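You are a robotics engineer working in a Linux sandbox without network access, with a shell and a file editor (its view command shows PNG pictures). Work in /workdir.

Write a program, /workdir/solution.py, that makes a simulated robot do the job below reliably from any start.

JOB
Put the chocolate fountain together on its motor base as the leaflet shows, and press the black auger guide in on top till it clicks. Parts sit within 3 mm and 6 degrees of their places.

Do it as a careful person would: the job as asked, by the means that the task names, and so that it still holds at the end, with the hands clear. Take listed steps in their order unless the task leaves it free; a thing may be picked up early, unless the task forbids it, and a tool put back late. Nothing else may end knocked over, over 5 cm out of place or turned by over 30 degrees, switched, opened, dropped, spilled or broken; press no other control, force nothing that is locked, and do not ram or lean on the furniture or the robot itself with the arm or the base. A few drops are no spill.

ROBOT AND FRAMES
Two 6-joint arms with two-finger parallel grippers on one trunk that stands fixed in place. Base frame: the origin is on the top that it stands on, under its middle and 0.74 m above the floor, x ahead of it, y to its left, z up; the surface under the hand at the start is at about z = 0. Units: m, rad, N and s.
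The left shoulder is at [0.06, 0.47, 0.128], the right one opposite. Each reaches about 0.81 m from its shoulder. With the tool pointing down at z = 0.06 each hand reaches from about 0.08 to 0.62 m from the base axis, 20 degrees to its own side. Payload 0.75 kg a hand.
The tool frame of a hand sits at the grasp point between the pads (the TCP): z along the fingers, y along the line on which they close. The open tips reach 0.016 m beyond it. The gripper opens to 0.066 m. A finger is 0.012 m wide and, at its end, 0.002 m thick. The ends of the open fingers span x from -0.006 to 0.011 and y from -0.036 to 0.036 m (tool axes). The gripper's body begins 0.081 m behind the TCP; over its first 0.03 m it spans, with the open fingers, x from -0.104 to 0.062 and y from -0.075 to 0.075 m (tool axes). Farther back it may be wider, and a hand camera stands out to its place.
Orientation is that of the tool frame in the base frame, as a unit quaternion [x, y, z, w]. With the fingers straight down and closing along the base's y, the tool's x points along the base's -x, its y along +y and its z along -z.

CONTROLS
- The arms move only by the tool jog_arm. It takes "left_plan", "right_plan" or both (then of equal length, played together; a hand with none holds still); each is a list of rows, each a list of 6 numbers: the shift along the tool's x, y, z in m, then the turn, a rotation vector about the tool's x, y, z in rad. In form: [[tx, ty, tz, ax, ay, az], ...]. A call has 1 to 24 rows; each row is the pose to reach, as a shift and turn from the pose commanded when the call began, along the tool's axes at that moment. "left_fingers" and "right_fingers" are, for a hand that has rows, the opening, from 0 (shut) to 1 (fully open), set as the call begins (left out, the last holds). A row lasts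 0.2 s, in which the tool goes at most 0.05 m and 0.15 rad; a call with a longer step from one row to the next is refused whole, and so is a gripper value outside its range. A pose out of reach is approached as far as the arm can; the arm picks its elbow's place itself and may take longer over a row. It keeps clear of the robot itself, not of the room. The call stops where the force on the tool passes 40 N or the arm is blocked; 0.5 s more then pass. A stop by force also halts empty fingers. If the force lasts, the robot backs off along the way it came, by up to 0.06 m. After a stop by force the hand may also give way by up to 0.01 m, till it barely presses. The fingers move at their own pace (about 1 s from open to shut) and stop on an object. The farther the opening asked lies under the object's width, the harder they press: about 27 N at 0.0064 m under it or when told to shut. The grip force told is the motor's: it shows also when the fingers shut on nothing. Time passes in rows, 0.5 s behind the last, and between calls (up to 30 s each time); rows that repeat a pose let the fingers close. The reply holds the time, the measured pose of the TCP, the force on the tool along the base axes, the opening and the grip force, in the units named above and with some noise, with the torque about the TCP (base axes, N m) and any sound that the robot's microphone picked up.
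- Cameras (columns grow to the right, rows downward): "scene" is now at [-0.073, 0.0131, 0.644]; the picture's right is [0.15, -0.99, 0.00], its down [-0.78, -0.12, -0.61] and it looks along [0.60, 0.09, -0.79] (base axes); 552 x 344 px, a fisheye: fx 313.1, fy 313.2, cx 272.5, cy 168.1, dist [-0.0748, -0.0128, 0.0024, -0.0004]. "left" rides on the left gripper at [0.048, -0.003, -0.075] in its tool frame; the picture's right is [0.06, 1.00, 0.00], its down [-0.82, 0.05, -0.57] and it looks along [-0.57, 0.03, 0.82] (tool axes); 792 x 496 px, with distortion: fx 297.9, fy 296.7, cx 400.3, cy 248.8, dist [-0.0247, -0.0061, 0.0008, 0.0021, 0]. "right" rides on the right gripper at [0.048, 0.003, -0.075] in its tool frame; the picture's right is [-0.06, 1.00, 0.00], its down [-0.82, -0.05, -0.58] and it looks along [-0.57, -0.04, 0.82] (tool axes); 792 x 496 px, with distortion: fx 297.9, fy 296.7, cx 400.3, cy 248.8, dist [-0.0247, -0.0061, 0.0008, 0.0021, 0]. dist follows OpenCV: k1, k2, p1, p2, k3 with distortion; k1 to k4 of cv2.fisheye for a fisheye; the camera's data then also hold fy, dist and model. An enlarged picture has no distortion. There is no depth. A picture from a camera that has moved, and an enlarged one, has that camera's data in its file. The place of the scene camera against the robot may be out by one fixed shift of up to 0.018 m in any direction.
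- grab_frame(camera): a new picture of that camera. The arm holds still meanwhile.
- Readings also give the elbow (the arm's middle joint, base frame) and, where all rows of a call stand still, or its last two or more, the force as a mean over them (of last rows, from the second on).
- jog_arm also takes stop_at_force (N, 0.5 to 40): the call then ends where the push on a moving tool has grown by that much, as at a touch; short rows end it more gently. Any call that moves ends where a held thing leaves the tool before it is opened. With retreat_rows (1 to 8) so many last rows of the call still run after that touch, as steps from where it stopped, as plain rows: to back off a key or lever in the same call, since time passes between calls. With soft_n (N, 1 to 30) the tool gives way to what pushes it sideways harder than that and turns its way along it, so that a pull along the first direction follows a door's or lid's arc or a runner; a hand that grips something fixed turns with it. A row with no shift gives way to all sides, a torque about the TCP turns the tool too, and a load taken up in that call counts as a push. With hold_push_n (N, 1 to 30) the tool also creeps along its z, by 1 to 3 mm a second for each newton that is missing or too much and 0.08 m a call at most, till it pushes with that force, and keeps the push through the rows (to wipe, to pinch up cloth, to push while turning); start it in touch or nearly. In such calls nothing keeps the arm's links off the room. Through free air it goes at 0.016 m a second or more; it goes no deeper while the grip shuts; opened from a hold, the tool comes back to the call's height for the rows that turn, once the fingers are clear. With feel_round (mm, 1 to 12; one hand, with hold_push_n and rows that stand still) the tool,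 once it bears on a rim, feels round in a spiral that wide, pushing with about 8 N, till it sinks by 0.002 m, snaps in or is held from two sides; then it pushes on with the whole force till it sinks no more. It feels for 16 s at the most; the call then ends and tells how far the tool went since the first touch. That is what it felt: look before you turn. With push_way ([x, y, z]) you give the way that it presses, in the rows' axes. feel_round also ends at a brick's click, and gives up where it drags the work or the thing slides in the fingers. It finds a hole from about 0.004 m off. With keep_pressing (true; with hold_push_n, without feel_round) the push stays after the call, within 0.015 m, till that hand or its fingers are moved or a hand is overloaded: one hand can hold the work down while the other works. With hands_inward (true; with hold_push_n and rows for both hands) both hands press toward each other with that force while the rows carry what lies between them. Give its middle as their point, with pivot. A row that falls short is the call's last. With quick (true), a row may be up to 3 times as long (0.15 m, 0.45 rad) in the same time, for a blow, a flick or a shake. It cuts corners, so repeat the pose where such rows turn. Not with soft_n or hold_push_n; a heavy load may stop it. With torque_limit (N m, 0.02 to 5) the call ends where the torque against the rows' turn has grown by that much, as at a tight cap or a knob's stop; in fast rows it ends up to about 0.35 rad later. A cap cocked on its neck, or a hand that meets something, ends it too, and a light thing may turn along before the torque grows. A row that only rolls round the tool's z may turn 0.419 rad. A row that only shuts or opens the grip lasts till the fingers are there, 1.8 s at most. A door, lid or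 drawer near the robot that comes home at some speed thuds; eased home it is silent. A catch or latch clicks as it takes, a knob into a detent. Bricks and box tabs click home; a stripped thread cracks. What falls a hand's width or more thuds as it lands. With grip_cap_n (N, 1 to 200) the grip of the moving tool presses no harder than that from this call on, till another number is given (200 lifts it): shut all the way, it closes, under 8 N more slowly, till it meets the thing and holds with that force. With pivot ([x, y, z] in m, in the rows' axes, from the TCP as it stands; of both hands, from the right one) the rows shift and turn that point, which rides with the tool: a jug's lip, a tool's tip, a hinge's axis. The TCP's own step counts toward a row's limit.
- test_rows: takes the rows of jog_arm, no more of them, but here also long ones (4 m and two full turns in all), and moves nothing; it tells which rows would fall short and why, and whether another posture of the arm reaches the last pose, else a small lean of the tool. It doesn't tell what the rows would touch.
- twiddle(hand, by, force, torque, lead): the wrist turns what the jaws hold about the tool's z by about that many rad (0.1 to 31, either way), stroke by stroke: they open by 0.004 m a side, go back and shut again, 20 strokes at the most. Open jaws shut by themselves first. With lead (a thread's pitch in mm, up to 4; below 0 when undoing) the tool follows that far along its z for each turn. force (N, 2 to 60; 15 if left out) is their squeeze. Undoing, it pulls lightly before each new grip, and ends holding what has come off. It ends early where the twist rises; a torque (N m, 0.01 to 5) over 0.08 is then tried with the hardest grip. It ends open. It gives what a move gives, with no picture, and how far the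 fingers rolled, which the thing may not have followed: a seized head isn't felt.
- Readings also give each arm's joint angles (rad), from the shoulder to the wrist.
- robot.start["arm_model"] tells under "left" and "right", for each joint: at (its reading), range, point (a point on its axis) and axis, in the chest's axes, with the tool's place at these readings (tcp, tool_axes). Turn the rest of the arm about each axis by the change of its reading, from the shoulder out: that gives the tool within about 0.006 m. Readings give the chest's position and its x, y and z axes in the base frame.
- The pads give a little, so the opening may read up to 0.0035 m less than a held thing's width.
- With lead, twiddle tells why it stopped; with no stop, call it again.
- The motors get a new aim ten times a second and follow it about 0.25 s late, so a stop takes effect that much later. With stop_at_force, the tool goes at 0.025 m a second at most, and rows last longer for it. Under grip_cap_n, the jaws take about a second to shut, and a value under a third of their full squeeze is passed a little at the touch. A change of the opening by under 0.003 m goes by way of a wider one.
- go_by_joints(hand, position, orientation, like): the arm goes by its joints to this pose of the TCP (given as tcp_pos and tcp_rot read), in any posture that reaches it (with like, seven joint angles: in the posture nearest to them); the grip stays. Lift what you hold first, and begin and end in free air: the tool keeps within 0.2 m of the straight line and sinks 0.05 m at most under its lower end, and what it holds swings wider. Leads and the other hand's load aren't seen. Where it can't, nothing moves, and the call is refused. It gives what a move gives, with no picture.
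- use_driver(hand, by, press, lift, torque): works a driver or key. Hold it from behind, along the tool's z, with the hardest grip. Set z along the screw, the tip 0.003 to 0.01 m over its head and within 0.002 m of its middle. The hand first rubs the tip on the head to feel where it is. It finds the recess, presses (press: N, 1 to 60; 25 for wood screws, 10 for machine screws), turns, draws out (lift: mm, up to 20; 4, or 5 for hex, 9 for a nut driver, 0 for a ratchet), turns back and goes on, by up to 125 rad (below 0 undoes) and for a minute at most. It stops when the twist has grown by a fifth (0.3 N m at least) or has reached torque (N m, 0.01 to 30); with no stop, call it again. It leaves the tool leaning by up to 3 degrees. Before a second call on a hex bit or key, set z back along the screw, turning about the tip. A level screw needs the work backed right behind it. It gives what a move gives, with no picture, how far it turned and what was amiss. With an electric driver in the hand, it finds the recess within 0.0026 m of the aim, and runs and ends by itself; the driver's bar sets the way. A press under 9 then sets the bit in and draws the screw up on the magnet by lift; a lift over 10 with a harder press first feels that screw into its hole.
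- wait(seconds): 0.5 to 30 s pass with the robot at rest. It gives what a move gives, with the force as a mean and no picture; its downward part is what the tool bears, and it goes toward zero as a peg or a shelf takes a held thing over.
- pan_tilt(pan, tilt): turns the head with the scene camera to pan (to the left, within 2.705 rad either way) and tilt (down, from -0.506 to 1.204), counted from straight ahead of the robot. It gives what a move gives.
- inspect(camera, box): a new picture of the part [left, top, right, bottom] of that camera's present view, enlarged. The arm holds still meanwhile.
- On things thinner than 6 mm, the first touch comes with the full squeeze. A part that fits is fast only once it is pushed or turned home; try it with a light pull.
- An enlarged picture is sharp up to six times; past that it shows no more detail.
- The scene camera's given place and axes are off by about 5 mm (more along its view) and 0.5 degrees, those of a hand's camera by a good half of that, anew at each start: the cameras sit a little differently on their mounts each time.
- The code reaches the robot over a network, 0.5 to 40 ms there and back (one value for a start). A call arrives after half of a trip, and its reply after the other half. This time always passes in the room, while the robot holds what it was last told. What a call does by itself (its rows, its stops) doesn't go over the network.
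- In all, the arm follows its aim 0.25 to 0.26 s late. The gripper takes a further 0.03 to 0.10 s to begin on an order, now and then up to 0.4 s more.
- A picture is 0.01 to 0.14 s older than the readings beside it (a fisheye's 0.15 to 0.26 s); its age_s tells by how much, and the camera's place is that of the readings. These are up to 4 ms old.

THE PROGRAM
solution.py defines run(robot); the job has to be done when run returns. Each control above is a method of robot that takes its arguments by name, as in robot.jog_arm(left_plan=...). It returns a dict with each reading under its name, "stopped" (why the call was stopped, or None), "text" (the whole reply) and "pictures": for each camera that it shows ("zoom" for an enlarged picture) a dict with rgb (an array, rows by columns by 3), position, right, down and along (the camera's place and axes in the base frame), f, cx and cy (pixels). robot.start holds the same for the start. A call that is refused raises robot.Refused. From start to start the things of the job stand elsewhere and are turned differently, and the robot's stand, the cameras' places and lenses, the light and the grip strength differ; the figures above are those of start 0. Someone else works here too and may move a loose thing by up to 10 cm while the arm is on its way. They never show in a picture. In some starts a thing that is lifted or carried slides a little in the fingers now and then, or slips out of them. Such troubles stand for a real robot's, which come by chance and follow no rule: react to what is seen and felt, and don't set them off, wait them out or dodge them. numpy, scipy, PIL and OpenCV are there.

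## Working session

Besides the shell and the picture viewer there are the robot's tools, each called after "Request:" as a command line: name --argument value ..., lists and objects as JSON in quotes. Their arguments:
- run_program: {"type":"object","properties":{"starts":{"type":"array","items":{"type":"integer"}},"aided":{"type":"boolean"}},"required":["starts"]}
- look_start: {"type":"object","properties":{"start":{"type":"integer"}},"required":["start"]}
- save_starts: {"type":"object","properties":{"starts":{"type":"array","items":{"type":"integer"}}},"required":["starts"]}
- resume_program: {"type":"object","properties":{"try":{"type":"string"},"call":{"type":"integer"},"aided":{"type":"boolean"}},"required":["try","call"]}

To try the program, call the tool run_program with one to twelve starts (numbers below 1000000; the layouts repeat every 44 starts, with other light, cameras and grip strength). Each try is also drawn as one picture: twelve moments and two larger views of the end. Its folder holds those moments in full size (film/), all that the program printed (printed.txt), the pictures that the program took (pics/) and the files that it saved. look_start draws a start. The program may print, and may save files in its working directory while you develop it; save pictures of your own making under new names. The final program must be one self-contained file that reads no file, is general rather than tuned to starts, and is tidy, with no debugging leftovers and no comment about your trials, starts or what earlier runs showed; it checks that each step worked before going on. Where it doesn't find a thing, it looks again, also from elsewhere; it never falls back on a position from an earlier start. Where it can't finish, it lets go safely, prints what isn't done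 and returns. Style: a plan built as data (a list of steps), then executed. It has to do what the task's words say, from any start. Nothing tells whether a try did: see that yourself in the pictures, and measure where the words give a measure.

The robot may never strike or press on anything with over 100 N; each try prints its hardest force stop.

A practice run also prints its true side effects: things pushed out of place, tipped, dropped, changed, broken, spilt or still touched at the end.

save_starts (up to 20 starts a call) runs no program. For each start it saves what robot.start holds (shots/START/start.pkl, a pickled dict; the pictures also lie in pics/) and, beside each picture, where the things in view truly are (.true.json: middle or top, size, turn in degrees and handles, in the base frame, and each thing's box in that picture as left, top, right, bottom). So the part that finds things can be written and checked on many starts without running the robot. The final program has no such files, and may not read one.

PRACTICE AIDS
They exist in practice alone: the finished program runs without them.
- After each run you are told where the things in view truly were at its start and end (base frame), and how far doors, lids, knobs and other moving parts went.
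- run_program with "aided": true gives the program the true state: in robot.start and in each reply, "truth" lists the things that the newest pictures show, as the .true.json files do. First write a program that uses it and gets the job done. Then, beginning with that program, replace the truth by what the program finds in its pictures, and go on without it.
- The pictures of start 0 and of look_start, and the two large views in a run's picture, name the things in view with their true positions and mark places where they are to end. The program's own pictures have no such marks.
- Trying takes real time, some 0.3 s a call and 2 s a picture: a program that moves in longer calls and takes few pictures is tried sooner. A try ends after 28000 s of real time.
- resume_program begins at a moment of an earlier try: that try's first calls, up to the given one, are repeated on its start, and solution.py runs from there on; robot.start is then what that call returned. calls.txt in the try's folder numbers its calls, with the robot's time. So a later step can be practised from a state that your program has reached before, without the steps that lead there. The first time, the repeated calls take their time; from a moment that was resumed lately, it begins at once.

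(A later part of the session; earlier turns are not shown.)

```bash
cd /workdir; ls; cat build.sh; ls dev; wc -l dev/*.py
```

```text
__pycache__
build.sh
dev
last.sh
mont.py
pics
rng.py
runs
shots
solution.py
start0
sum.py
v
#!/bin/bash
# ./build.sh final | ./build.sh ['RESUME="..."; STOP="..."']
cd /workdir/dev; cat head.py vis.py shapes.py link.py arm.py room.py cell.py plan.py job.py > ../solution.py
if [ "$1" != final ]; then echo -e "\nRESUME = STOP = None; KEEP = True; TRIMS = False\n$1" >> ../solution.py; cat hook.py >> ../solution.py; [ -n "$2" ] && cat $2 >> ../solution.py; fi; python3 -m py_compile ../solution.py
allposes.pkl
arm.py
arm0.py
bundle.py
cell.py
data.py
e1.py
e2.py
e3.py
e4.py
ed.py
exp_lib.py
feas.py
fits8.pkl
fuse.py
fuse2.py
head.py
hook.py
job.py
lib.py
link.py
meas0.py
meas1.py
old5
plan.py
poses.pkl
room.py
shapes.py
t1.py
t2.py
t3.py
t4.py
tools.py
tune.py
vis.py
vis_old.py
x_gbj.py
x_k.py
x_rep.py
   214 dev/arm.py
    81 dev/arm0.py
    44 dev/bundle.py
   261 dev/cell.py
    14 dev/data.py
    13 dev/e1.py
    26 dev/e2.py
    83 dev/e3.py
    67 dev/e4.py
     4 dev/ed.py
    35 dev/exp_lib.py
    28 dev/feas.py
    42 dev/fuse.py
    27 dev/fuse2.py
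    10 dev/head.py
   115 dev/hook.py
   428 dev/job.py
     3 dev/lib.py
    86 dev/link.py
    35 dev/meas0.py
    18 dev/meas1.py
   139 dev/plan.py
   113 dev/room.py
    42 dev/shapes.py
    36 dev/t1.py
    12 dev/t2.py
    10 dev/t3.py
    23 dev/t4.py
    17 dev/tools.py
    26 dev/tune.py
   446 dev/vis.py
   230 dev/vis_old.py
    41 dev/x_gbj.py
    24 dev/x_k.py
    20 dev/x_rep.py
  2813 total
```

```bash
cd /workdir/dev; cat job.py
```

```text
# ---------------------------------------------------------------- the job

Region = namedtuple("Region", "radius height")
TABLE_MIDDLE = (0.27, 0.0, 0.05)
POSTS = [(0.25, 0.0), (0.33, 0.18), (0.1, 0.24)]
PUSH = 7
TRIES = 7


class Job:
    """Carries out the steps. While a part is in a hand, move is the move under way, with the grip as last seen."""

    def __init__(self, robot):
        self.robot = robot
        self.cell = Cell(robot)
        self.planner = Planner(self.cell)
        self.move = self.origin = None

    @property
    def clicked(self):
        return any(arm.clicked for arm in self.cell.arms.values())

    # -- moving about

    def travel(self, arm, goal):
        cell, move = self.cell, self.move
        unknown = [] if "column" in cell.poses and "auger" in cell.poses else [(0.25, 0.0, 0.45, 0.16)]
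        room = cell.room(arm, [move.step.part] if move else [], unknown)
        load = (move.grip, SHAPES[move.step.part]) if move and move.arm is arm else None
        path = room.route(arm.linkage, arm.joints, goal, arm.gap, load)
        if path is None:
            raise Trouble(f"there is no clear way for the {arm.side} arm")
        cell.fixes[arm.side] = np.eye(4)
        arm.go(path)

    def stand_by(self, arm, point=None, post=POSTS[0]):
        """Raise the hand to a post, so far ahead of its shoulder and inward, to look at a point or else the tower."""
        if point is None:
            point = along(self.cell.poses[BASE], 0.16) if BASE in self.cell.poses else TABLE_MIDDLE
        wrist = arm.linkage.shoulder + (post[0], -np.sign(arm.linkage.shoulder[1]) * post[1], 0.32)
        way = point - wrist
        lean = np.clip(np.arctan2(np.hypot(*way[:2]) - 0.03, -way[2] - 0.135) - 0.55, 0.2, 0.85)
        R = tool_axes(np.arctan2(way[1], way[0]), lean)
        goal = arm.linkage.solve(pose(wrist + R[:, 2] * arm.linkage.hand, R))
        if abs(goal - arm.joints).max() > 0.12:
            self.travel(arm, np.clip(goal, *arm.linkage.limits))
        if arm.gap < OPEN_GAP - 0.003:
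            arm.set_gap(OPEN_GAP)

    def withdraw(self):
        for arm in sorted(self.cell.arms.values(), key=lambda arm: arm.tool[2, 3]):
            self.stand_by(arm)

    def rise(self, arm):
        """Lift the empty hand clear of what stands around it."""
        tips = arm.tool @ pose(PADS)
        lift = max(self.cell.top_near([(*tips[:2, 3], 0.05)]), 0.02) + 0.045 - tips[2, 3]
        if lift > 0:
            way = self.planner.way_down(tips[:3, 3], 0.02, 0.03, lift)
            arm.go(arm.path_through(pose(PADS), [pose(shift) @ tips for shift in way[::-1]]), 0.35)

    # -- finding parts

    def search(self, names, falls):
        """Search for parts with the scene camera, then with each hand's camera from one post after another."""
        cell = self.cell
        for post, side in [(None, "scene"), *itertools.product(POSTS, cell.arms)]:
            if all(name in cell.poses for name in names):
                return
            if post is None:
                cell.search(names, side, falls)
                continue
            with contextlib.suppress(Trouble):
                self.stand_by(cell.arms[side], TABLE_MIDDLE, post)
                if BASE in cell.poses:
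                    cell.train_on_tower(cell.arms[side], BASE)
                cell.search(names, side, falls)
            self.stand_by(cell.arms[side])

    def see_on_tower(self, step, watcher, starts):
        """The best fit of the part near any of these poses on the tower, with the hands clear."""
        cell, shape, goal = self.cell, SHAPES[step.part], self.planner.goal(step)
        cell.settle()
        rise = max(T[2, 3] for T in starts) - goal[2, 3]
        region = Region(max(shape.radius, 0.035), shape.height + rise + 0.04)
        views = [cell.look(camera, region, raised(goal, -0.03), 0.01) for camera in ("scene", watcher.side)]
        for view in views:
            cell.anchor(view, step.host)
        return seek(views, shape, starts, (0.007,) * 3, FREE, cell.bodies([step.part]))

    def locate(self, step):
        """Find the step's part anew, and all other loose parts that are no longer where they were."""
        cell, name, shape = self.cell, step.part, SHAPES[step.part]
        last = cell.poses.pop(name, None)
        cell.follow_tower(step.host)
        before, goal = dict(cell.poses), self.planner.goal(step)
        loose = [other for other in SHAPES if other not in cell.tower]
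        for other in set(loose) & set(before):
            if cell.confirm(other, "scene", before[other], 0.008) is False:
                del cell.poses[other]
        if last is not None and shape.span(last)[0] < 0.02:
            cell.confirm(name, "scene", last, 0.012)
        elif last is None or np.linalg.norm(last[:2, 3] - goal[:2, 3]) < 0.06:
            watcher = min(cell.arms.values(), key=lambda arm: np.linalg.norm(arm.tool[:2, 3] - goal[:2, 3]))
            cell.train_on_tower(watcher, step.host)
            starts = [start for height in np.arange(0, step.entry + 0.006, 0.012)
                      for T in spun(raised(goal, height), shape) for start in tilted(T, shape, 0.12)]
            fit = self.see_on_tower(step, watcher, starts)
            if fit.score > SEEN:
                cell.poses[name] = fit.pose
        self.search(loose, falls=True)
        cell.poses = {**before, **cell.poses}

    # -- taking a part

    def look_before_grip(self, arm, step, half):
        """See the part from the hand that is to take it, which learns its errors from that. Gives the hold's frame."""
        cell, name, shape, T = self.cell, step.part, SHAPES[step.part], self.cell.poses[step.part]
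        cell.settle()
        view = cell.look(arm.side, shape, T, half + 0.005)
        starts = tilted(T, shape, 0.05) if half > 0.01 else [T]
        fit = seek([view], shape, starts, (half,) * 3, FREE, cell.bodies([name]))
        if fit.score < (SEEN if half > 0.01 else FAINT):
            raise Trouble(f"the {name} isn't where it was")
        local, on_table = inverse(arm.tool) @ fit.pose, standing(T) and T[2, 3] < 0.02
        arm.correct(local, T, (0.005, 0.005, 0.0007, 0.004, 0.004) if on_table else (0.006, 0.006, 0.005, 0.05, 0.05))
        cell.poses[name] = arm.tool @ local
        return cell.poses[name] @ pose(UP * step.grip)

    def approach(self, move):
        """Bring the open fingers round the part."""
        arm, step, pads = move.arm, move.step, move.grip @ pose(UP * move.step.grip)
        self.travel(arm, move.start)
        arm.gauge()
        hold = self.look_before_grip(arm, step, 0.028)
        if opening(step) < OPEN_GAP:
            arm.set_gap(opening(step))
        if move.way[1:]:
            arm.go(arm.path_through(pads, [pose(shift) @ hold for shift in move.way[1:]]), 0.35)
        aside = pose(unit(arm.tool[:3, 0] * (-1, -1, 0)) * 0.022 * (step.part == "basin"))
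        arm.bring(pads, aside @ raised(hold, self.planner.hover(step, self.cell.poses[step.part])), 0.004)
        hold = self.look_before_grip(arm, step, 0.008)
        arm.go(arm.path_through(pads, [aside @ raised(hold, 0.002), hold]), 0.25)
        for attempt in range(4):
            hold = self.look_before_grip(arm, step, 0.007)
            miss = way_to(arm.tool @ pads, hold)[:3]
            if np.linalg.norm(miss[:2]) < 0.0025 and -0.0015 < miss[2] < 0.0025:
                return
            if attempt < 3:
                arm.land(pads, hold)
        if np.linalg.norm(miss) > 0.004:
            raise Trouble(f"the fingers don't get round the {step.part}")

    def pick(self, move):
        """Take the part, from the other hand if that has it, and lift it clear."""
        arm, step = move.arm, move.step
        self.approach(move)
        origin = self.cell.poses[step.part]
        grip = inverse(arm.tool) @ origin
        arm.set_gap(0.0)
        if not arm.holds:
            raise Trouble(f"the fingers missed the {step.part}")
        if self.move:
            self.move.arm.set_gap(OPEN_GAP)
        self.move, self.origin = move._replace(grip=grip), origin
        arm.go(arm.path_through(grip, [pose(shift) @ origin for shift in move.way[::-1]]), 0.35)
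        self.check_grip()
        if apply(inverse(self.move.grip), PADS)[2] > step.top + 0.001:
            raise Trouble(f"the {step.part} has slid too far in the fingers")

    def note_grip(self, T):
        """The held part has been seen at T."""
        self.cell.poses[self.move.step.part] = T
        self.move = self.move._replace(grip=inverse(self.move.arm.tool) @ T)

    def held_pose(self):
        """Where the held part should be, once the arm is at rest."""
        self.cell.settle()
        self.note_grip(self.move.arm.tool @ self.move.grip)
        if not self.move.arm.holds:
            raise Trouble(f"the {self.move.step.part} has slipped out")
        return self.cell.poses[self.move.step.part]

    def check_grip(self):
        """See from the hand's own camera how the part sits in the fingers."""
        T, cell, arm, step = self.held_pose(), self.cell, self.move.arm, self.move.step
        shape, others = SHAPES[step.part], cell.bodies([step.part])
        fit = seek([cell.look(arm.side, shape, T, 0.015)], shape, tilted(T, shape, 0.05), (0.008,) * 3, FREE, others)
        if fit.score < SEEN + 0.08:
            swings = pose(np.tile(PADS, (41, 1)), about(1, np.linspace(-1.6, 1.6, 41))) @ pose(-PADS)
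            view = cell.look(arm.side, shape, T, 0.02 + step.grip)
            swung = seek([view], shape, list(arm.tool @ swings @ self.move.grip), (0.012,) * 3, FREE, others)
            fit = max(fit, swung, key=lambda fit: fit.score)
        if fit.score < FAINT:
            raise Trouble(f"the {step.part} doesn't show in the hand")
        self.note_grip(fit.pose)

    def redirect(self, places):
        """Plan the rest of the move anew, to one of these places."""
        take = self.move._replace(start=self.move.arm.joints)
        move = self.planner.first_clear(self.planner.endings([take], places))
        if move is None:
            raise Trouble(f"the {take.step.part} can't be brought to its place as it is held")
        self.move = move._replace(start=self.move.start)

    def carry(self):
        """Bring the held part upright above the move's place, also if it swings in the fingers."""
        arm = self.move.arm
        for _ in range(3):
            if (arm.linkage.tool(self.move.end) @ self.move.grip)[2, 2] < 0.97:
                self.redirect([self.move.place])
            self.travel(arm, self.move.end)
            arm.gauge()
            self.check_grip()
            if (arm.tool @ self.move.grip)[2, 2] > 0.96:
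                return
        raise Trouble(f"the {self.move.step.part} keeps swinging in the fingers")

    # -- putting a part on

    def sight(self, half):
        """See the held part against the tower with all three cameras. Gives the step from its seat to it."""
        T, cell, arm, step = self.held_pose(), self.cell, self.move.arm, self.move.step
        shape, goal = SHAPES[step.part], self.planner.goal(step)
        below = np.clip(T[2, 3] - goal[2, 3], 0, 0.06) + 0.03
        region = Region(max(shape.radius, 0.035), shape.height + below)
        views = [cell.look(camera, region, raised(T, -below), half + 0.005)
                 for camera in ("scene", cell.other(arm).side, arm.side)]
        shown = [cell.anchor(view, step.host, span) for view, span in zip(views, (0, 0, half))]
        if not any(shown):
            raise Trouble("the tower isn't where it was")
        views, others = views if shown[2] else views[:2], cell.bodies([step.part])
        rough = seek(views, shape, tilted(T, shape, 0.04) if half > 0.01 else [T], (half,) * 3, FREE, others)
        fit = blend(views, shape, rough.pose, T, (half,) * 3 + (0.1, 0.1, 0.4), others)
        if fit.score < FAINT:
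            self.check_grip()
        else:
            noise = np.sqrt(np.diag(fit.spread))[:5] + (0.0005, 0.0005, 0.0005, 0.005, 0.005)
            arm.correct(self.move.grip, fit.pose, noise)
            self.note_grip(fit.pose)
        return way_to(goal, cell.poses[step.part])

    def line_up(self, height):
        """Bring the held part right above its seat, at this height."""
        for _ in range(3):
            self.move.arm.bring(self.move.grip, self.planner.goal(self.move.step, height), 0.001)
            off = self.sight(0.005)
            if np.linalg.norm(off[:2]) < 0.0012 and abs(off[2] - height) < 0.003 and np.linalg.norm(off[3:]) < 0.02:
                return

    def seat(self):
        """Lower the part onto its seat with a light push. Where it catches, line it up anew and feel round."""
        arm, step, goal = self.move.arm, self.move.step, self.planner.goal(self.move.step)
        self.sight(0.018)
        arm.bring(self.move.grip, raised(goal, self.planner.clear_height(step.part, goal) - 0.012), 0.003)
        height, caught = step.entry, 0
        while caught < 6:
            self.line_up(height)
            arm.press(PUSH - 3 * (step.click and not caught), 3.6, **(dict(feel_round=3) if caught % 2 else {}))
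            reached = self.sight(0.007)[2]
            if reached < 0.003 + 0.002 * step.click:
                return
            caught += height - reached < 0.04
            height = min(reached + 0.005, step.entry)
        raise Trouble(f"the {step.part} doesn't go on")

    def let_go(self):
        arm, step = self.move.arm, self.move.step
        arm.set_gap(min(opening(step), arm.gap + 0.02))
        self.move = None
        self.rise(arm)

    def set_down(self, place):
        """Lower the held part onto a place on the table and let go."""
        arm, name = self.move.arm, self.move.step.part
        way = self.planner.way_down(place[:3, 3], SHAPES[name].radius, 0.035, 0.06)
        for shift in way[1:] + [UP * 0.022]:
            arm.bring(self.move.grip, pose(shift) @ place, 0.002)
        arm.press(3, 2.6)
        T = arm.tool @ self.move.grip
        self.cell.poses[name] = upright(T, place[2, 3]) if standing(T) else T
        self.let_go()

    def seated(self, step):
        """Whether the part was last seen in its place, having clicked if it is to."""
        miss = way_to(self.cell.poses[step.part], self.planner.goal(step))
        return np.linalg.norm(miss[:3]) < 0.0028 and np.linalg.norm(miss[3:]) < 0.08 and (self.clicked or not step.click)

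    # -- the steps

    def prepare(self, _attempt):
        """Draw the arms back and find the parts."""
        cell = self.cell
        for arm in cell.arms.values():
            arm.aim_at(arm.q - (0, 0.015, 0.01, 0, 0, 0))
            self.stand_by(arm, TABLE_MIDDLE)
        cell.turn_head()
        for arm in cell.arms.values():
            cell.calibrate_hand(arm)
        self.search(list(SHAPES), falls=False)
        if BASE not in cell.poses:
            raise Trouble(f"the {BASE} isn't to be seen")

    def fetch(self, step):
        """Get the part into a hand that can put it on, with the other hand's camera trained on the tower."""
        cell, planner = self.cell, self.planner
        move = planner.direct(step)
        if move is None and step.foot and not standing(cell.poses[step.part]) and (relay := planner.relay(step)):
            give, move = relay
            self.pick(give)
            self.carry()
            give.arm.bring(self.move.grip, give.arm.linkage.tool(give.end) @ give.grip, 0.003)
            self.held_pose()
            self.pick(move)
            self.stand_by(give.arm)
            cell.train_on_tower(give.arm, step.host)
            return
        if move is None and (detour := planner.detour(step)):
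            self.pick(detour)
            self.carry()
            self.set_down(detour.place)
            self.withdraw()
            cell.confirm(step.part, "scene", detour.place, 0.02)
            move = planner.direct(step)
        if move is None:
            raise Trouble(f"the {step.part} is out of reach")
        cell.train_on_tower(cell.other(move.arm), step.host)
        self.pick(move)

    def fit_part(self, step):
        """Put the part on, and see that it sits in its place with the hands clear."""
        cell = self.cell
        self.withdraw()
        cell.follow_tower(step.host)
        self.fetch(step)
        arm = self.move.arm
        self.carry()
        self.seat()
        if step.click:
            arm.press_to_click(np.arange(10, 37, 3))
            if not self.clicked:
                raise Trouble(f"the {step.part} doesn't click")
        self.let_go()
        self.withdraw()
        fit = self.see_on_tower(step, cell.other(arm), [cell.poses[step.part]])
        cell.poses[step.part] = fit.pose
        if fit.score < FAINT or not self.seated(step):
            raise Trouble(f"the {step.part} doesn't sit in its place")

    def put_back(self):
        """Take the held part back to where it was, or else to a free place on the table."""
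        T, arm, step = self.held_pose(), self.move.arm, self.move.step
        if not (step.click and self.clicked):
            lift = self.planner.clear_height(step.part, raised(T, -1)) - 1
            if lift > 0.01:
                arm.go(arm.path_through(self.move.grip, [raised(T, lift)]), 0.35)
            back = SHAPES[step.part].span(self.origin)[0] < 0.02
            if not back:
                self.redirect(self.planner.free_places(step))
            self.travel(arm, self.move.start if back else self.move.end)
            self.set_down(self.origin if back else self.move.place)
        else:
            self.let_go()

    def clear_hands(self):
        """Empty both hands and draw them back."""
        self.cell.settle()
        if self.move and not self.move.arm.holds:
            self.move = None
        for arm in self.cell.arms.values():
            if not (self.move and self.move.arm is arm):
                if 0.003 < arm.gap < OPEN_GAP - 0.003:
                    arm.set_gap(arm.gap + 0.02)
                self.rise(arm)
                self.stand_by(arm)
        if self.move:
            self.put_back()
        self.withdraw()

    def put_on(self, step, attempt):
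        """One try at a step. Each further try begins with empty hands and a new look at everything."""
        cell = self.cell
        if attempt:
            self.clear_hands()
            self.locate(step)
        else:
            for arm in cell.arms.values():
                arm.clicked = False
        if step.part not in cell.poses:
            raise Trouble(f"the {step.part} isn't to be seen")
        if not self.seated(step):
            if step.click and self.clicked:
                raise Trouble(f"the {step.part} has clicked, but doesn't show in its place")
            self.fit_part(step)
        cell.poses[step.part] = upright(cell.poses[step.part], self.planner.goal(step)[2, 3])
        cell.tower.append(step.part)

    def give_up(self, attempt):
        """Leave off with empty hands. A part that can't be taken back is lowered onto what is below it."""
        if attempt > 1 and self.move and self.move.arm.holds:
            for _ in range(4):
                self.move.arm.press(3, 4.6)
            self.let_go()
        self.clear_hands()

    def persist(self, action, *arguments):
        """Try an action till it goes through. Tells whether it did."""
        for attempt in range(TRIES):
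            try:
                action(*arguments, attempt)
                return True
            except (Trouble, self.robot.Refused) as trouble:
                print(f"Trouble: {trouble}.")
        return False


def run(robot):
    job, steps = Job(robot), list(PLAN)
    if job.persist(job.prepare):
        while steps and job.persist(job.put_on, steps[0]):
            steps.pop(0)
    if steps:
        job.persist(job.give_up)
        print(f"Not done: {', '.join(step.part for step in steps)}.")
    else:
        print("Done: all parts sit in their places, and the auger guide has clicked.")
```

```bash
cd /workdir/dev; cat plan.py hook.py; cat ../sum.py
```

```text
# ---------------------------------------------------------------- the plan and its moves

# seat: the part's height on its host. entry: how far above the seat it is lined up before it goes on.
# grip, top: the height at which it is held, and that at which this hold ends.
# lean, most_lean: how far the hand should and may lean with it.
# foot: the height at which the other hand holds it to pass it over after a fall. click: whether it is pressed in.
Step = namedtuple("Step", "part host seat entry grip top lean most_lean foot click", defaults=[None, False])
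PLAN = [
    Step("basin", BASE, 0.0620, 0.034, 0.0120, 0.0176, 0.2, 0.45),
    Step("auger", BASE, 0.0740, 0.022, 0.1345, 0.1440, 0.7, 1.15),
    Step("column", "basin", 0.0042, 0.134, 0.1220, 0.1335, 0.3, 1.15),
    Step("large tier", "column", 0.0409, 0.056, 0.0275, 0.0330, 0.2, 0.85),
    Step("medium tier", "column", 0.0669, 0.053, 0.0275, 0.0330, 0.2, 0.85),
    Step("small tier", "column", 0.0929, 0.042, 0.0275, 0.0330, 0.2, 0.85),
    Step("crown", "column", 0.1340, 0.018, 0.0155, 0.0210, 0.2, 0.85, foot=0.010),
    Step("auger guide", "column", 0.1404, 0.014, 0.0220, 0.0320, 0.1, 0.60, foot=0.006, click=True),
]

# grip: the part's frame in the tool's frame. way: the shifts above the part by way of which it is reached and lifted.
# start, end: the joint angles above the part and above the place where it goes.
Move = namedtuple("Move", "cost step arm grip way start end place")


def opening(step):
    """How far the fingers open to pass the part down to where they hold it."""
    return min(2 * max(r for r, z in SHAPES[step.part].hull if z > step.grip - 0.006) + 0.026, OPEN_GAP)


def cheapest(moves):
    return sorted(moves, key=lambda move: move.cost)


class Planner:
    """Chooses the arm, the grip and the postures for moving a part."""

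    def __init__(self, cell):
        self.cell = cell

    def goal(self, step, height=0.0):
        """The part's pose so far above its seat."""
        return raised(self.cell.poses[step.host], step.seat + height)

    def clear_height(self, name, T):
        """How far above T a part has to be to clear all that stands near."""
        top = self.cell.top_near(np.array(SHAPES[name].cover(T)) + (0, 0, 0.035, 0), [name])
        return max(top - SHAPES[name].span(T)[0] + 0.03, 0.06)

    def way_down(self, point, radius, low, lift):
        """The shifts, from the highest on, that lead down to a thing, round the basin's rim if it lies below that."""
        away = (point - self.cell.poses[BASE][:3, 3]) * (1, 1, 0)
        overlap = SHAPES["basin"].radius + radius + 0.018 - np.linalg.norm(away)
        if "basin" not in self.cell.tower or overlap < 0 or point[2] > 0.05:
            return [UP * lift]
        return [unit(away) * overlap + UP * lift, unit(away) * overlap + UP * (low + 0.015), UP * low]

    def hover(self, step, T):
        """How far above their hold the fingers clear the part at T."""
        return SHAPES[step.part].span(T)[1] - along(T, step.grip)[2] + 0.014

    def takes(self, step, arm, T, other=None):
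        """The ways in which an arm can grip the part at T, as moves without an end."""
        shape, pads, hover = SHAPES[step.part], along(T, step.grip), self.hover(step, T)
        lift = max(self.clear_height(step.part, T), hover + 0.036) + step.grip * lying(T)
        way = self.way_down(np.r_[pads[:2], shape.span(T)[0]], shape.radius, max(hover, 0.035), lift)
        if lying(T):
            headings = np.arctan2(T[1, 2], T[0, 2]) + np.array([0, np.pi])
            R = tool_axes(headings, LEANS[:, None]).reshape(-1, 1, 3, 3)
        else:
            tilt = turn(turn_between(UP, T[:3, 2] * np.sign(T[2, 2])))
            R = tilt @ tool_axes(arm.linkage.bearing(pads) + HEADINGS, LEANS[:, None])
        tools, found = pose(pads - R @ PADS, R), []
        costs, joints = self.cell.room(arm, [step.part], other=other).postures(arm.linkage, tools, way, opening(step))
        for row, best in enumerate(costs.argmin(1)):
            grip = inverse(tools[row, best]) @ T
            lean = np.arctan2(-grip[0, 2], -grip[2, 2])
            cost = costs[row, best] + ((lean - step.lean) ** 2 + 2 * min(lean, 0) ** 2 if standing(T) else lean ** 2 / 3)
            if np.isfinite(cost) and abs(lean) < step.most_lean + 0.3 * lying(T):
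                found.append(Move(cost, step, arm, grip, way, joints[row, best], None, None))
        return found

    def endings(self, takes, places):
        """The moves that begin in one of these ways and end with the part upright above one of the places."""
        cell, found = self.cell, []
        for take, place in itertools.product(takes, places):
            step, arm = take.step, take.arm
            joint = apply(place, np.vstack([circle(8) * SHAPES[step.part].radius + UP * z for z in (0, step.grip / 2)]))
            sights = [(joint, cell.camera(name)[:3, 3]) for name in ("scene", cell.other(arm).side)]
            tools = place @ pose(np.zeros((len(HEADINGS), 3)), about(2, HEADINGS)) @ inverse(take.grip)
            costs, joints = cell.room(arm, [step.part]).postures(
                arm.linkage, tools, [UP * self.clear_height(step.part, place)], opening(step), sights)
            if np.isfinite(costs.min()):
                found.append(take._replace(cost=take.cost + costs.min(), end=joints[costs.argmin()], place=place))
        return cheapest(found)

    def moves(self, step, start, places):
        """The ways in which either arm can take the part from a pose to one of the places, best first."""
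        return self.endings([take for arm in self.cell.arms.values() for take in self.takes(step, arm, start)], places)

    def is_clear(self, move):
        """Whether there are clear routes to the move's start and on to its end."""
        arm, name = move.arm, move.step.part
        room, load = self.cell.room(arm, [name]), (move.grip, SHAPES[name])
        return bool(self.cell.room(arm).route(arm.linkage, arm.joints, move.start)
                    and room.route(arm.linkage, move.start, move.end, opening(move.step), load))

    def first_clear(self, moves):
        return next(filter(self.is_clear, moves[:6]), None)

    def direct(self, step):
        """The best move that takes the part to its seat, or None."""
        return self.first_clear(self.moves(step, self.cell.poses[step.part], [self.goal(step)]))

    def free_places(self, step):
        """Places on the table with room for the part, the roomiest first."""
        cell = self.cell
        spots = grid(0.16, 0.3, 0, 0.04) + (0.25, 0, 0)
        taken = np.vstack([cell.covers([step.part]), (*cell.poses[BASE][:2, 3], SHAPES["basin"].radius + 0.03, 0)])
        room = np.c_[0.02 - spots[:, :2] @ cell.fence[:, :2].T - cell.fence[:, 2],
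                     np.linalg.norm(spots[:, None, :2] - taken[:, :2], axis=2) - taken[:, 2]].min(1)
        return [pose(spots[k]) for k in np.argsort(-room)[:12] if room[k] > SHAPES[step.part].radius + 0.012]

    def detour(self, step):
        """A move to a free place on the table from which the part can be put on, or None."""
        places = [place for place in self.free_places(step) if self.moves(step, place, [self.goal(step)])]
        return self.first_clear(self.moves(step, self.cell.poses[step.part], places[:4]))

    def relay(self, step):
        """Two moves, or None: one hand turns a fallen part upright in the air, the other takes it to its seat."""
        cell, pairs = self.cell, []
        spots = [pose(spot) for spot in grid(0.08, 0.24, 0.08, 0.08) + (0.22, 0, 0.16)
                 if np.linalg.norm(spot[:2] - cell.poses[BASE][:2, 3]) > 0.17]
        for give in self.moves(step._replace(grip=step.foot, most_lean=np.pi), cell.poses[step.part], spots)[:80]:
            shown = give.arm.linkage.tool(give.end) @ give.grip
            takes = self.takes(step, cell.other(give.arm), shown, give.end)
            pairs += [(give, take) for take in self.endings(cheapest(takes)[:2], [self.goal(step)])]
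        pairs.sort(key=lambda pair: pair[0].cost + pair[1].cost)
        return next((pair for pair in pairs[:8] if all(map(self.is_clear, pair))), None)


# ================================================================ DEBUG (not in the final program)
import pickle, os, sys, time, traceback
TRUE = {'motor base': 'fountain motor base', 'basin': 'fountain basin', 'column': 'fountain column'}
DBG = dict(truth={}, n=0, calls=0, job=None, step=None, t0=time.time())
def fm(v, k=1e3, d=1): return "[" + " ".join(f"{x*k:.{d}f}" for x in np.ravel(v)) + "]"
_log = open("dbg.txt", "w")
_print = print
def say(*a): _print(f"c{DBG['calls']}", *a, file=_log, flush=True)
def _overlay(view, shape, T, others):
    im = cv2.cvtColor(np.uint8(view.rgb), cv2.COLOR_RGB2BGR)
    for u in view.project(outline(view, shape, T, others, 7)[0]): cv2.circle(im, tuple(int(x) for x in np.round(u * 16)), 14, (0, 0, 255), -1, cv2.LINE_AA, 4)
    return im
def _seat(fit, shape):
    job, step = DBG['job'], DBG['step']
    txt = " SEAT " + fm(-way_to(fit.pose, job.goal(step, 0.0))[:5], d=1)
    a, b = (DBG['truth'].get(TRUE.get(k, k)) for k in (step.part, step.host))
    if a and b:
        mid = apply(fit.pose, UP * shape.height / 2) - apply(job.cell.poses[step.host], UP * SHAPES[step.host].height / 2)
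        txt += " ERR " + fm(mid - (np.array(a['centre']) - b['centre'])) + f" tilt {a['tilt']}"
    return txt + " A " + ' '.join(DBG.pop('anch', []))
_blend = blend
def blend(views, shape, T, prior, sigma, others):
    fit = _blend(views, shape, T, prior, sigma, others)
    say(f"#{DBG['n']} {sys._getframe(1).f_code.co_name} {DBG['step'].part} score {fit.score:.2f} n{fit.count} moved {fm(way_to(prior, fit.pose)[:5])} sd {fm(np.sqrt(np.diag(fit.spread))[:3])}" + _seat(fit, shape))
    return fit
_seek = seek
def seek(views, shape, starts, half, sigma, others=()):
    t = time.process_time(); fit = _seek(views, shape, starts, half, sigma, others); DBG['n'] += 1
    name = next((k for k, s in SHAPES.items() if s is shape), type(shape).__name__); who = sys._getframe(1).f_code.co_name
    txt = f"#{DBG['n']} {who} {name} score {fit.score:.2f} n{fit.count} moved {fm(way_to(starts[0], fit.pose)[:5])}"
    job, step = DBG['job'], DBG['step']
    if who == 'inspect': txt += _seat(fit, shape)
    if who not in ('anchor', 'sight'): say(txt)
    os.makedirs("dbg", exist_ok=True)
    for k, v in enumerate(views): cv2.imwrite(f"dbg/{DBG['n']:03d}_{k}.jpg", _overlay(v, shape, fit.pose, others))
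    if KEEP:
        pickle.dump(dict(name=name, who=who, pics=[(cv2.imencode('.png', np.uint8(v.rgb))[1], v.f, v.cx, v.cy, v.camera) for v in views], starts=starts, half=half, sigma=sigma, pose=fit.pose, score=fit.score,
                         truth=DBG['truth'], poses=job and job.cell.poses, tower=job and job.cell.tower, raw=[getattr(v, 'raw', v.camera) for v in views], others=[(next((k for k, s in SHAPES.items() if s is o), None) or o.balls, T) for o, T in others]), open(f"dbg/{DBG['n']:03d}.pkl", "wb"))
    return fit
class Counted:
    def __init__(s, robot): s.robot = robot; s.start = robot.start; s.Refused = robot.Refused
    def __getattr__(s, name):
        def call(**k):
            r = getattr(s.robot, name)(**k); DBG['calls'] += 1; DBG['last'] = r
            for t in r.get('truth') or []:
                old = DBG['truth'].get(t['name']); DBG['truth'][t['name']] = t; job = DBG['job']
                mine = job and job.held and TRUE.get(job.held[0].part, job.held[0].part) == t['name']
                if old and not mine and (np.linalg.norm(np.subtract(old['centre'], t['centre'])) > 0.004 or abs(old['tilt'] - t['tilt']) > 3): say("MOVED", t['name'], old['centre'], t['centre'], 'tilt', t['tilt'])
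            if r.get('stopped'): say("STOPPED", name, r['stopped'].replace('; the commanded pose is now the measured one', ''))
            for line in r['text'].split('\n'):
                if any(w in line.lower() for w in ('sound', 'click', 'thud', 'heard', 'felt')): say("TEXT", line[:300])
            return r
        return call
def _wrap(cls, name, after):
    old = getattr(cls, name)
    def new(self, *a, **k):
        c = DBG['calls']; r = old(self, *a, **k); after(self, r, DBG['calls'] - c, *a, **k); return r
    setattr(cls, name, new)
_wrap(Arm, 'go', lambda s, r, n, path, *a, **k: sys._getframe(2).f_code.co_name not in ('gauge',) and say(" ", s.side, sys._getframe(2).f_code.co_name, "miss", fm(way_to(s.tool, s.linkage.tool(path[-1]))[:5]), "F", fm(s.force, 1), "gap", fm(s.gap)))
_wrap(Arm, 'gauge', lambda s, r, n: say('  gauge', n, fm(s.slack), 'q', fm(s.q, 1, 2), 'lead', fm(s.lead)))
_aim_at = Arm.aim_at
def aim_at(self, q):
    b, F, t = self.tool, self.force, DBG.get('last', {}).get('time', 0); _aim_at(self, q); say('  aim_at', sys._getframe(1).f_code.co_name, 'moved', fm(way_to(b, self.tool)[:3]), 'F', fm(F, 1), fm(self.force, 1), 'dt %.1f' % (DBG['last']['time'] - t))
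Arm.aim_at = aim_at
_wrap(Arm, 'press', lambda s, r, n, *a, **k: say("  press", a, k or '', "F", fm(s.force, 1), "gap", fm(s.gap), "z %.1f" % (s.tool[2, 3] * 1e3)))
_wrap(Arm, 'play', lambda s, r, n, *a: sys._getframe(2).f_code.co_name == 'press_to_click' and say('  bear F', fm(s.force, 1), 'pads', fm(apply(s.tool, PADS)), 'gap', fm(s.gap)))
_wrap(Arm, 'set_gap', lambda s, r, n, o: say("  fingers", o, "gap", fm(s.gap)))
_wrap(Job, 'choose', lambda s, r, n, *a, **k: r and say("move", a[0].part, f"{r.cost:.2f}", r.arm.side, fm(r.start, 1, 2), fm(r.end, 1, 2), fm([r.lift, r.drop], d=0)))
_anchor = Cell.anchor
def anchor(self, view, host, half=0.0):
    b = view.raw = view.camera; r = _anchor(self, view, host, half); T = self.poses[DBG['step'].part]
    DBG.setdefault('anch', []).append(fm(way_to(T, view.camera @ inverse(b) @ T)[:3]) if r else 'no'); return r
Cell.anchor = anchor
_settle = Cell.settle
def settle(self):
    b = {h: a.tool for h, a in self.arms.items()}; _settle(self)
    d = {h: way_to(b[h], a.tool)[:3] for h, a in self.arms.items()}
    if max(abs(x).max() for x in d.values()) > 0.0008: say("  creep", *[fm(x) for x in d.values()])
Cell.settle = settle
def _dump(job, tag):
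    st = dict(arms={h: {k: v for k, v in a.__dict__.items() if k not in ('robot', 'nominal', 'linkage')} | dict(shoulder=a.linkage.shoulder) for h, a in job.cell.arms.items()},
              cell={k: v for k, v in job.cell.__dict__.items() if k not in ('robot', 'arms')}, job=dict(held=job.held and (job.held[0]._asdict(), {k: v.side if k == 'arm' else v for k, v in job.held[1]._asdict().items()}, *job.held[2:])),
              start=job.robot.start, dbg=dict(n=DBG['n'], calls=DBG['calls']), done=tag)
    pickle.dump(st, open(f"state_{DBG['calls']}.pkl", "wb")); say("=====", tag, f"state_{DBG['calls']} real {time.time()-DBG['t0']:.0f}s cpu {time.process_time():.0f}s", {h: fm(a.offsets, d=0) for h, a in job.cell.arms.items()})
_fit_part = Job.fit_part
def fit_part(self, step):
    if step.part in self.cell.tower: return True
    DBG['step'] = step; _dump(self, step.part)
    if STOP == step.part: raise SystemExit
    return _fit_part(self, step)
Job.fit_part = fit_part
_recover = Job.recover
def recover(self, step):
    _dump(self, 'recover'); return _recover(self, step)
def print(*a): _print(*a); say("TROUBLE", *a)
Job.recover = recover
_init, _prepare = Job.__init__, Job.prepare
def init(self, robot):
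    robot = Counted(robot); st = None
    if RESUME: st = pickle.load(open(RESUME, 'rb')); now = robot.start; robot.start = st['start']
    _init(self, robot); DBG['job'] = self
    if st:
        self.cell.__dict__.update(st['cell']); self.__dict__.update(st['job']); DBG.update(st['dbg'])
        if self.held: s, m, *r = self.held; self.held = (Step(**s), Move(**dict(m, arm=self.cell.arms[m['arm']])), *r)
        for h, a in self.cell.arms.items(): a.linkage.shoulder = st['arms'][h].pop('shoulder'); a.__dict__.update(st['arms'][h])
Job.__init__ = init
Job.prepare = lambda self: None if RESUME else _prepare(self)
_run = run
def run(robot):
    try: _run(robot)
    except SystemExit: pass
    except Exception: say(' / '.join(l.strip() for l in traceback.format_exc().split('\n') if l.startswith('  File') or not l.startswith(' ')).replace('File "solution.py", ', '')); print('EXC')
    say("END", f"real {time.time()-DBG['t0']:.0f}s")
#!/usr/bin/env python3
import sys,glob,re
pre=sys.argv[1] if len(sys.argv)>1 else sorted(glob.glob('/workdir/runs/*'))[-1].split('/')[-1][:3]
dirs=[d for d in sorted(glob.glob('/workdir/runs/*')) if d.split('/')[-1][:3]>=pre and (len(sys.argv)<3 or d.split('/')[-1][:3]<=sys.argv[2])]
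for d in dirs:
    try: L=open(d+'/dbg.txt').read().split('\n')
    except OSError: continue
    out=[]; notes=[]; cur=None
    for l in L:
        if '=====' in l:
            m=re.match(r'c(\d+) ===== (.*) state',l); cur=dict(n=m[2].split()[-1][:5] if 'tier' not in m[2] else m[2][:5],c=int(m[1]),p=0,f=0,seat='',side='',low=1); out.append(cur)
        elif cur:
            if ' move ' in l: cur['side']+='L' if ' left ' in l else 'R'
            if re.search(r'press \([47],',l): cur['p']+=1; cur['f']+='feel' in l
            m=re.search(r'(sight|check_grip|look_before_grip|inspect) .* score ([\d.]+)',l)
            if m: cur['low']=min(cur['low'],float(m[2]))
            m=re.search(r'inspect .*SEAT \[(\S+) (\S+) (\S+) (\S+) (\S+)\]',l)
            if m: v=[float(x) for x in m.groups()]; cur['seat']='%.1f/%.1f/%.0f'%((v[0]**2+v[1]**2)**.5,v[2],(v[3]**2+v[4]**2)**.5)
        if any(w in l for w in ('TROUBLE','Traceback','TEXT','END','MOVED')) or ('STOPPED' in l and 'sank and bears' not in l): notes.append(l[:260])
    print(d.split('/')[-1],' | '.join(f"{c['n']} {c['side']} p{c['p']}{'f%d'%c['f'] if c['f'] else ''} {c['low']:.2f} {c['seat']}" for c in out))
    for n in notes: print('     ',n)
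```

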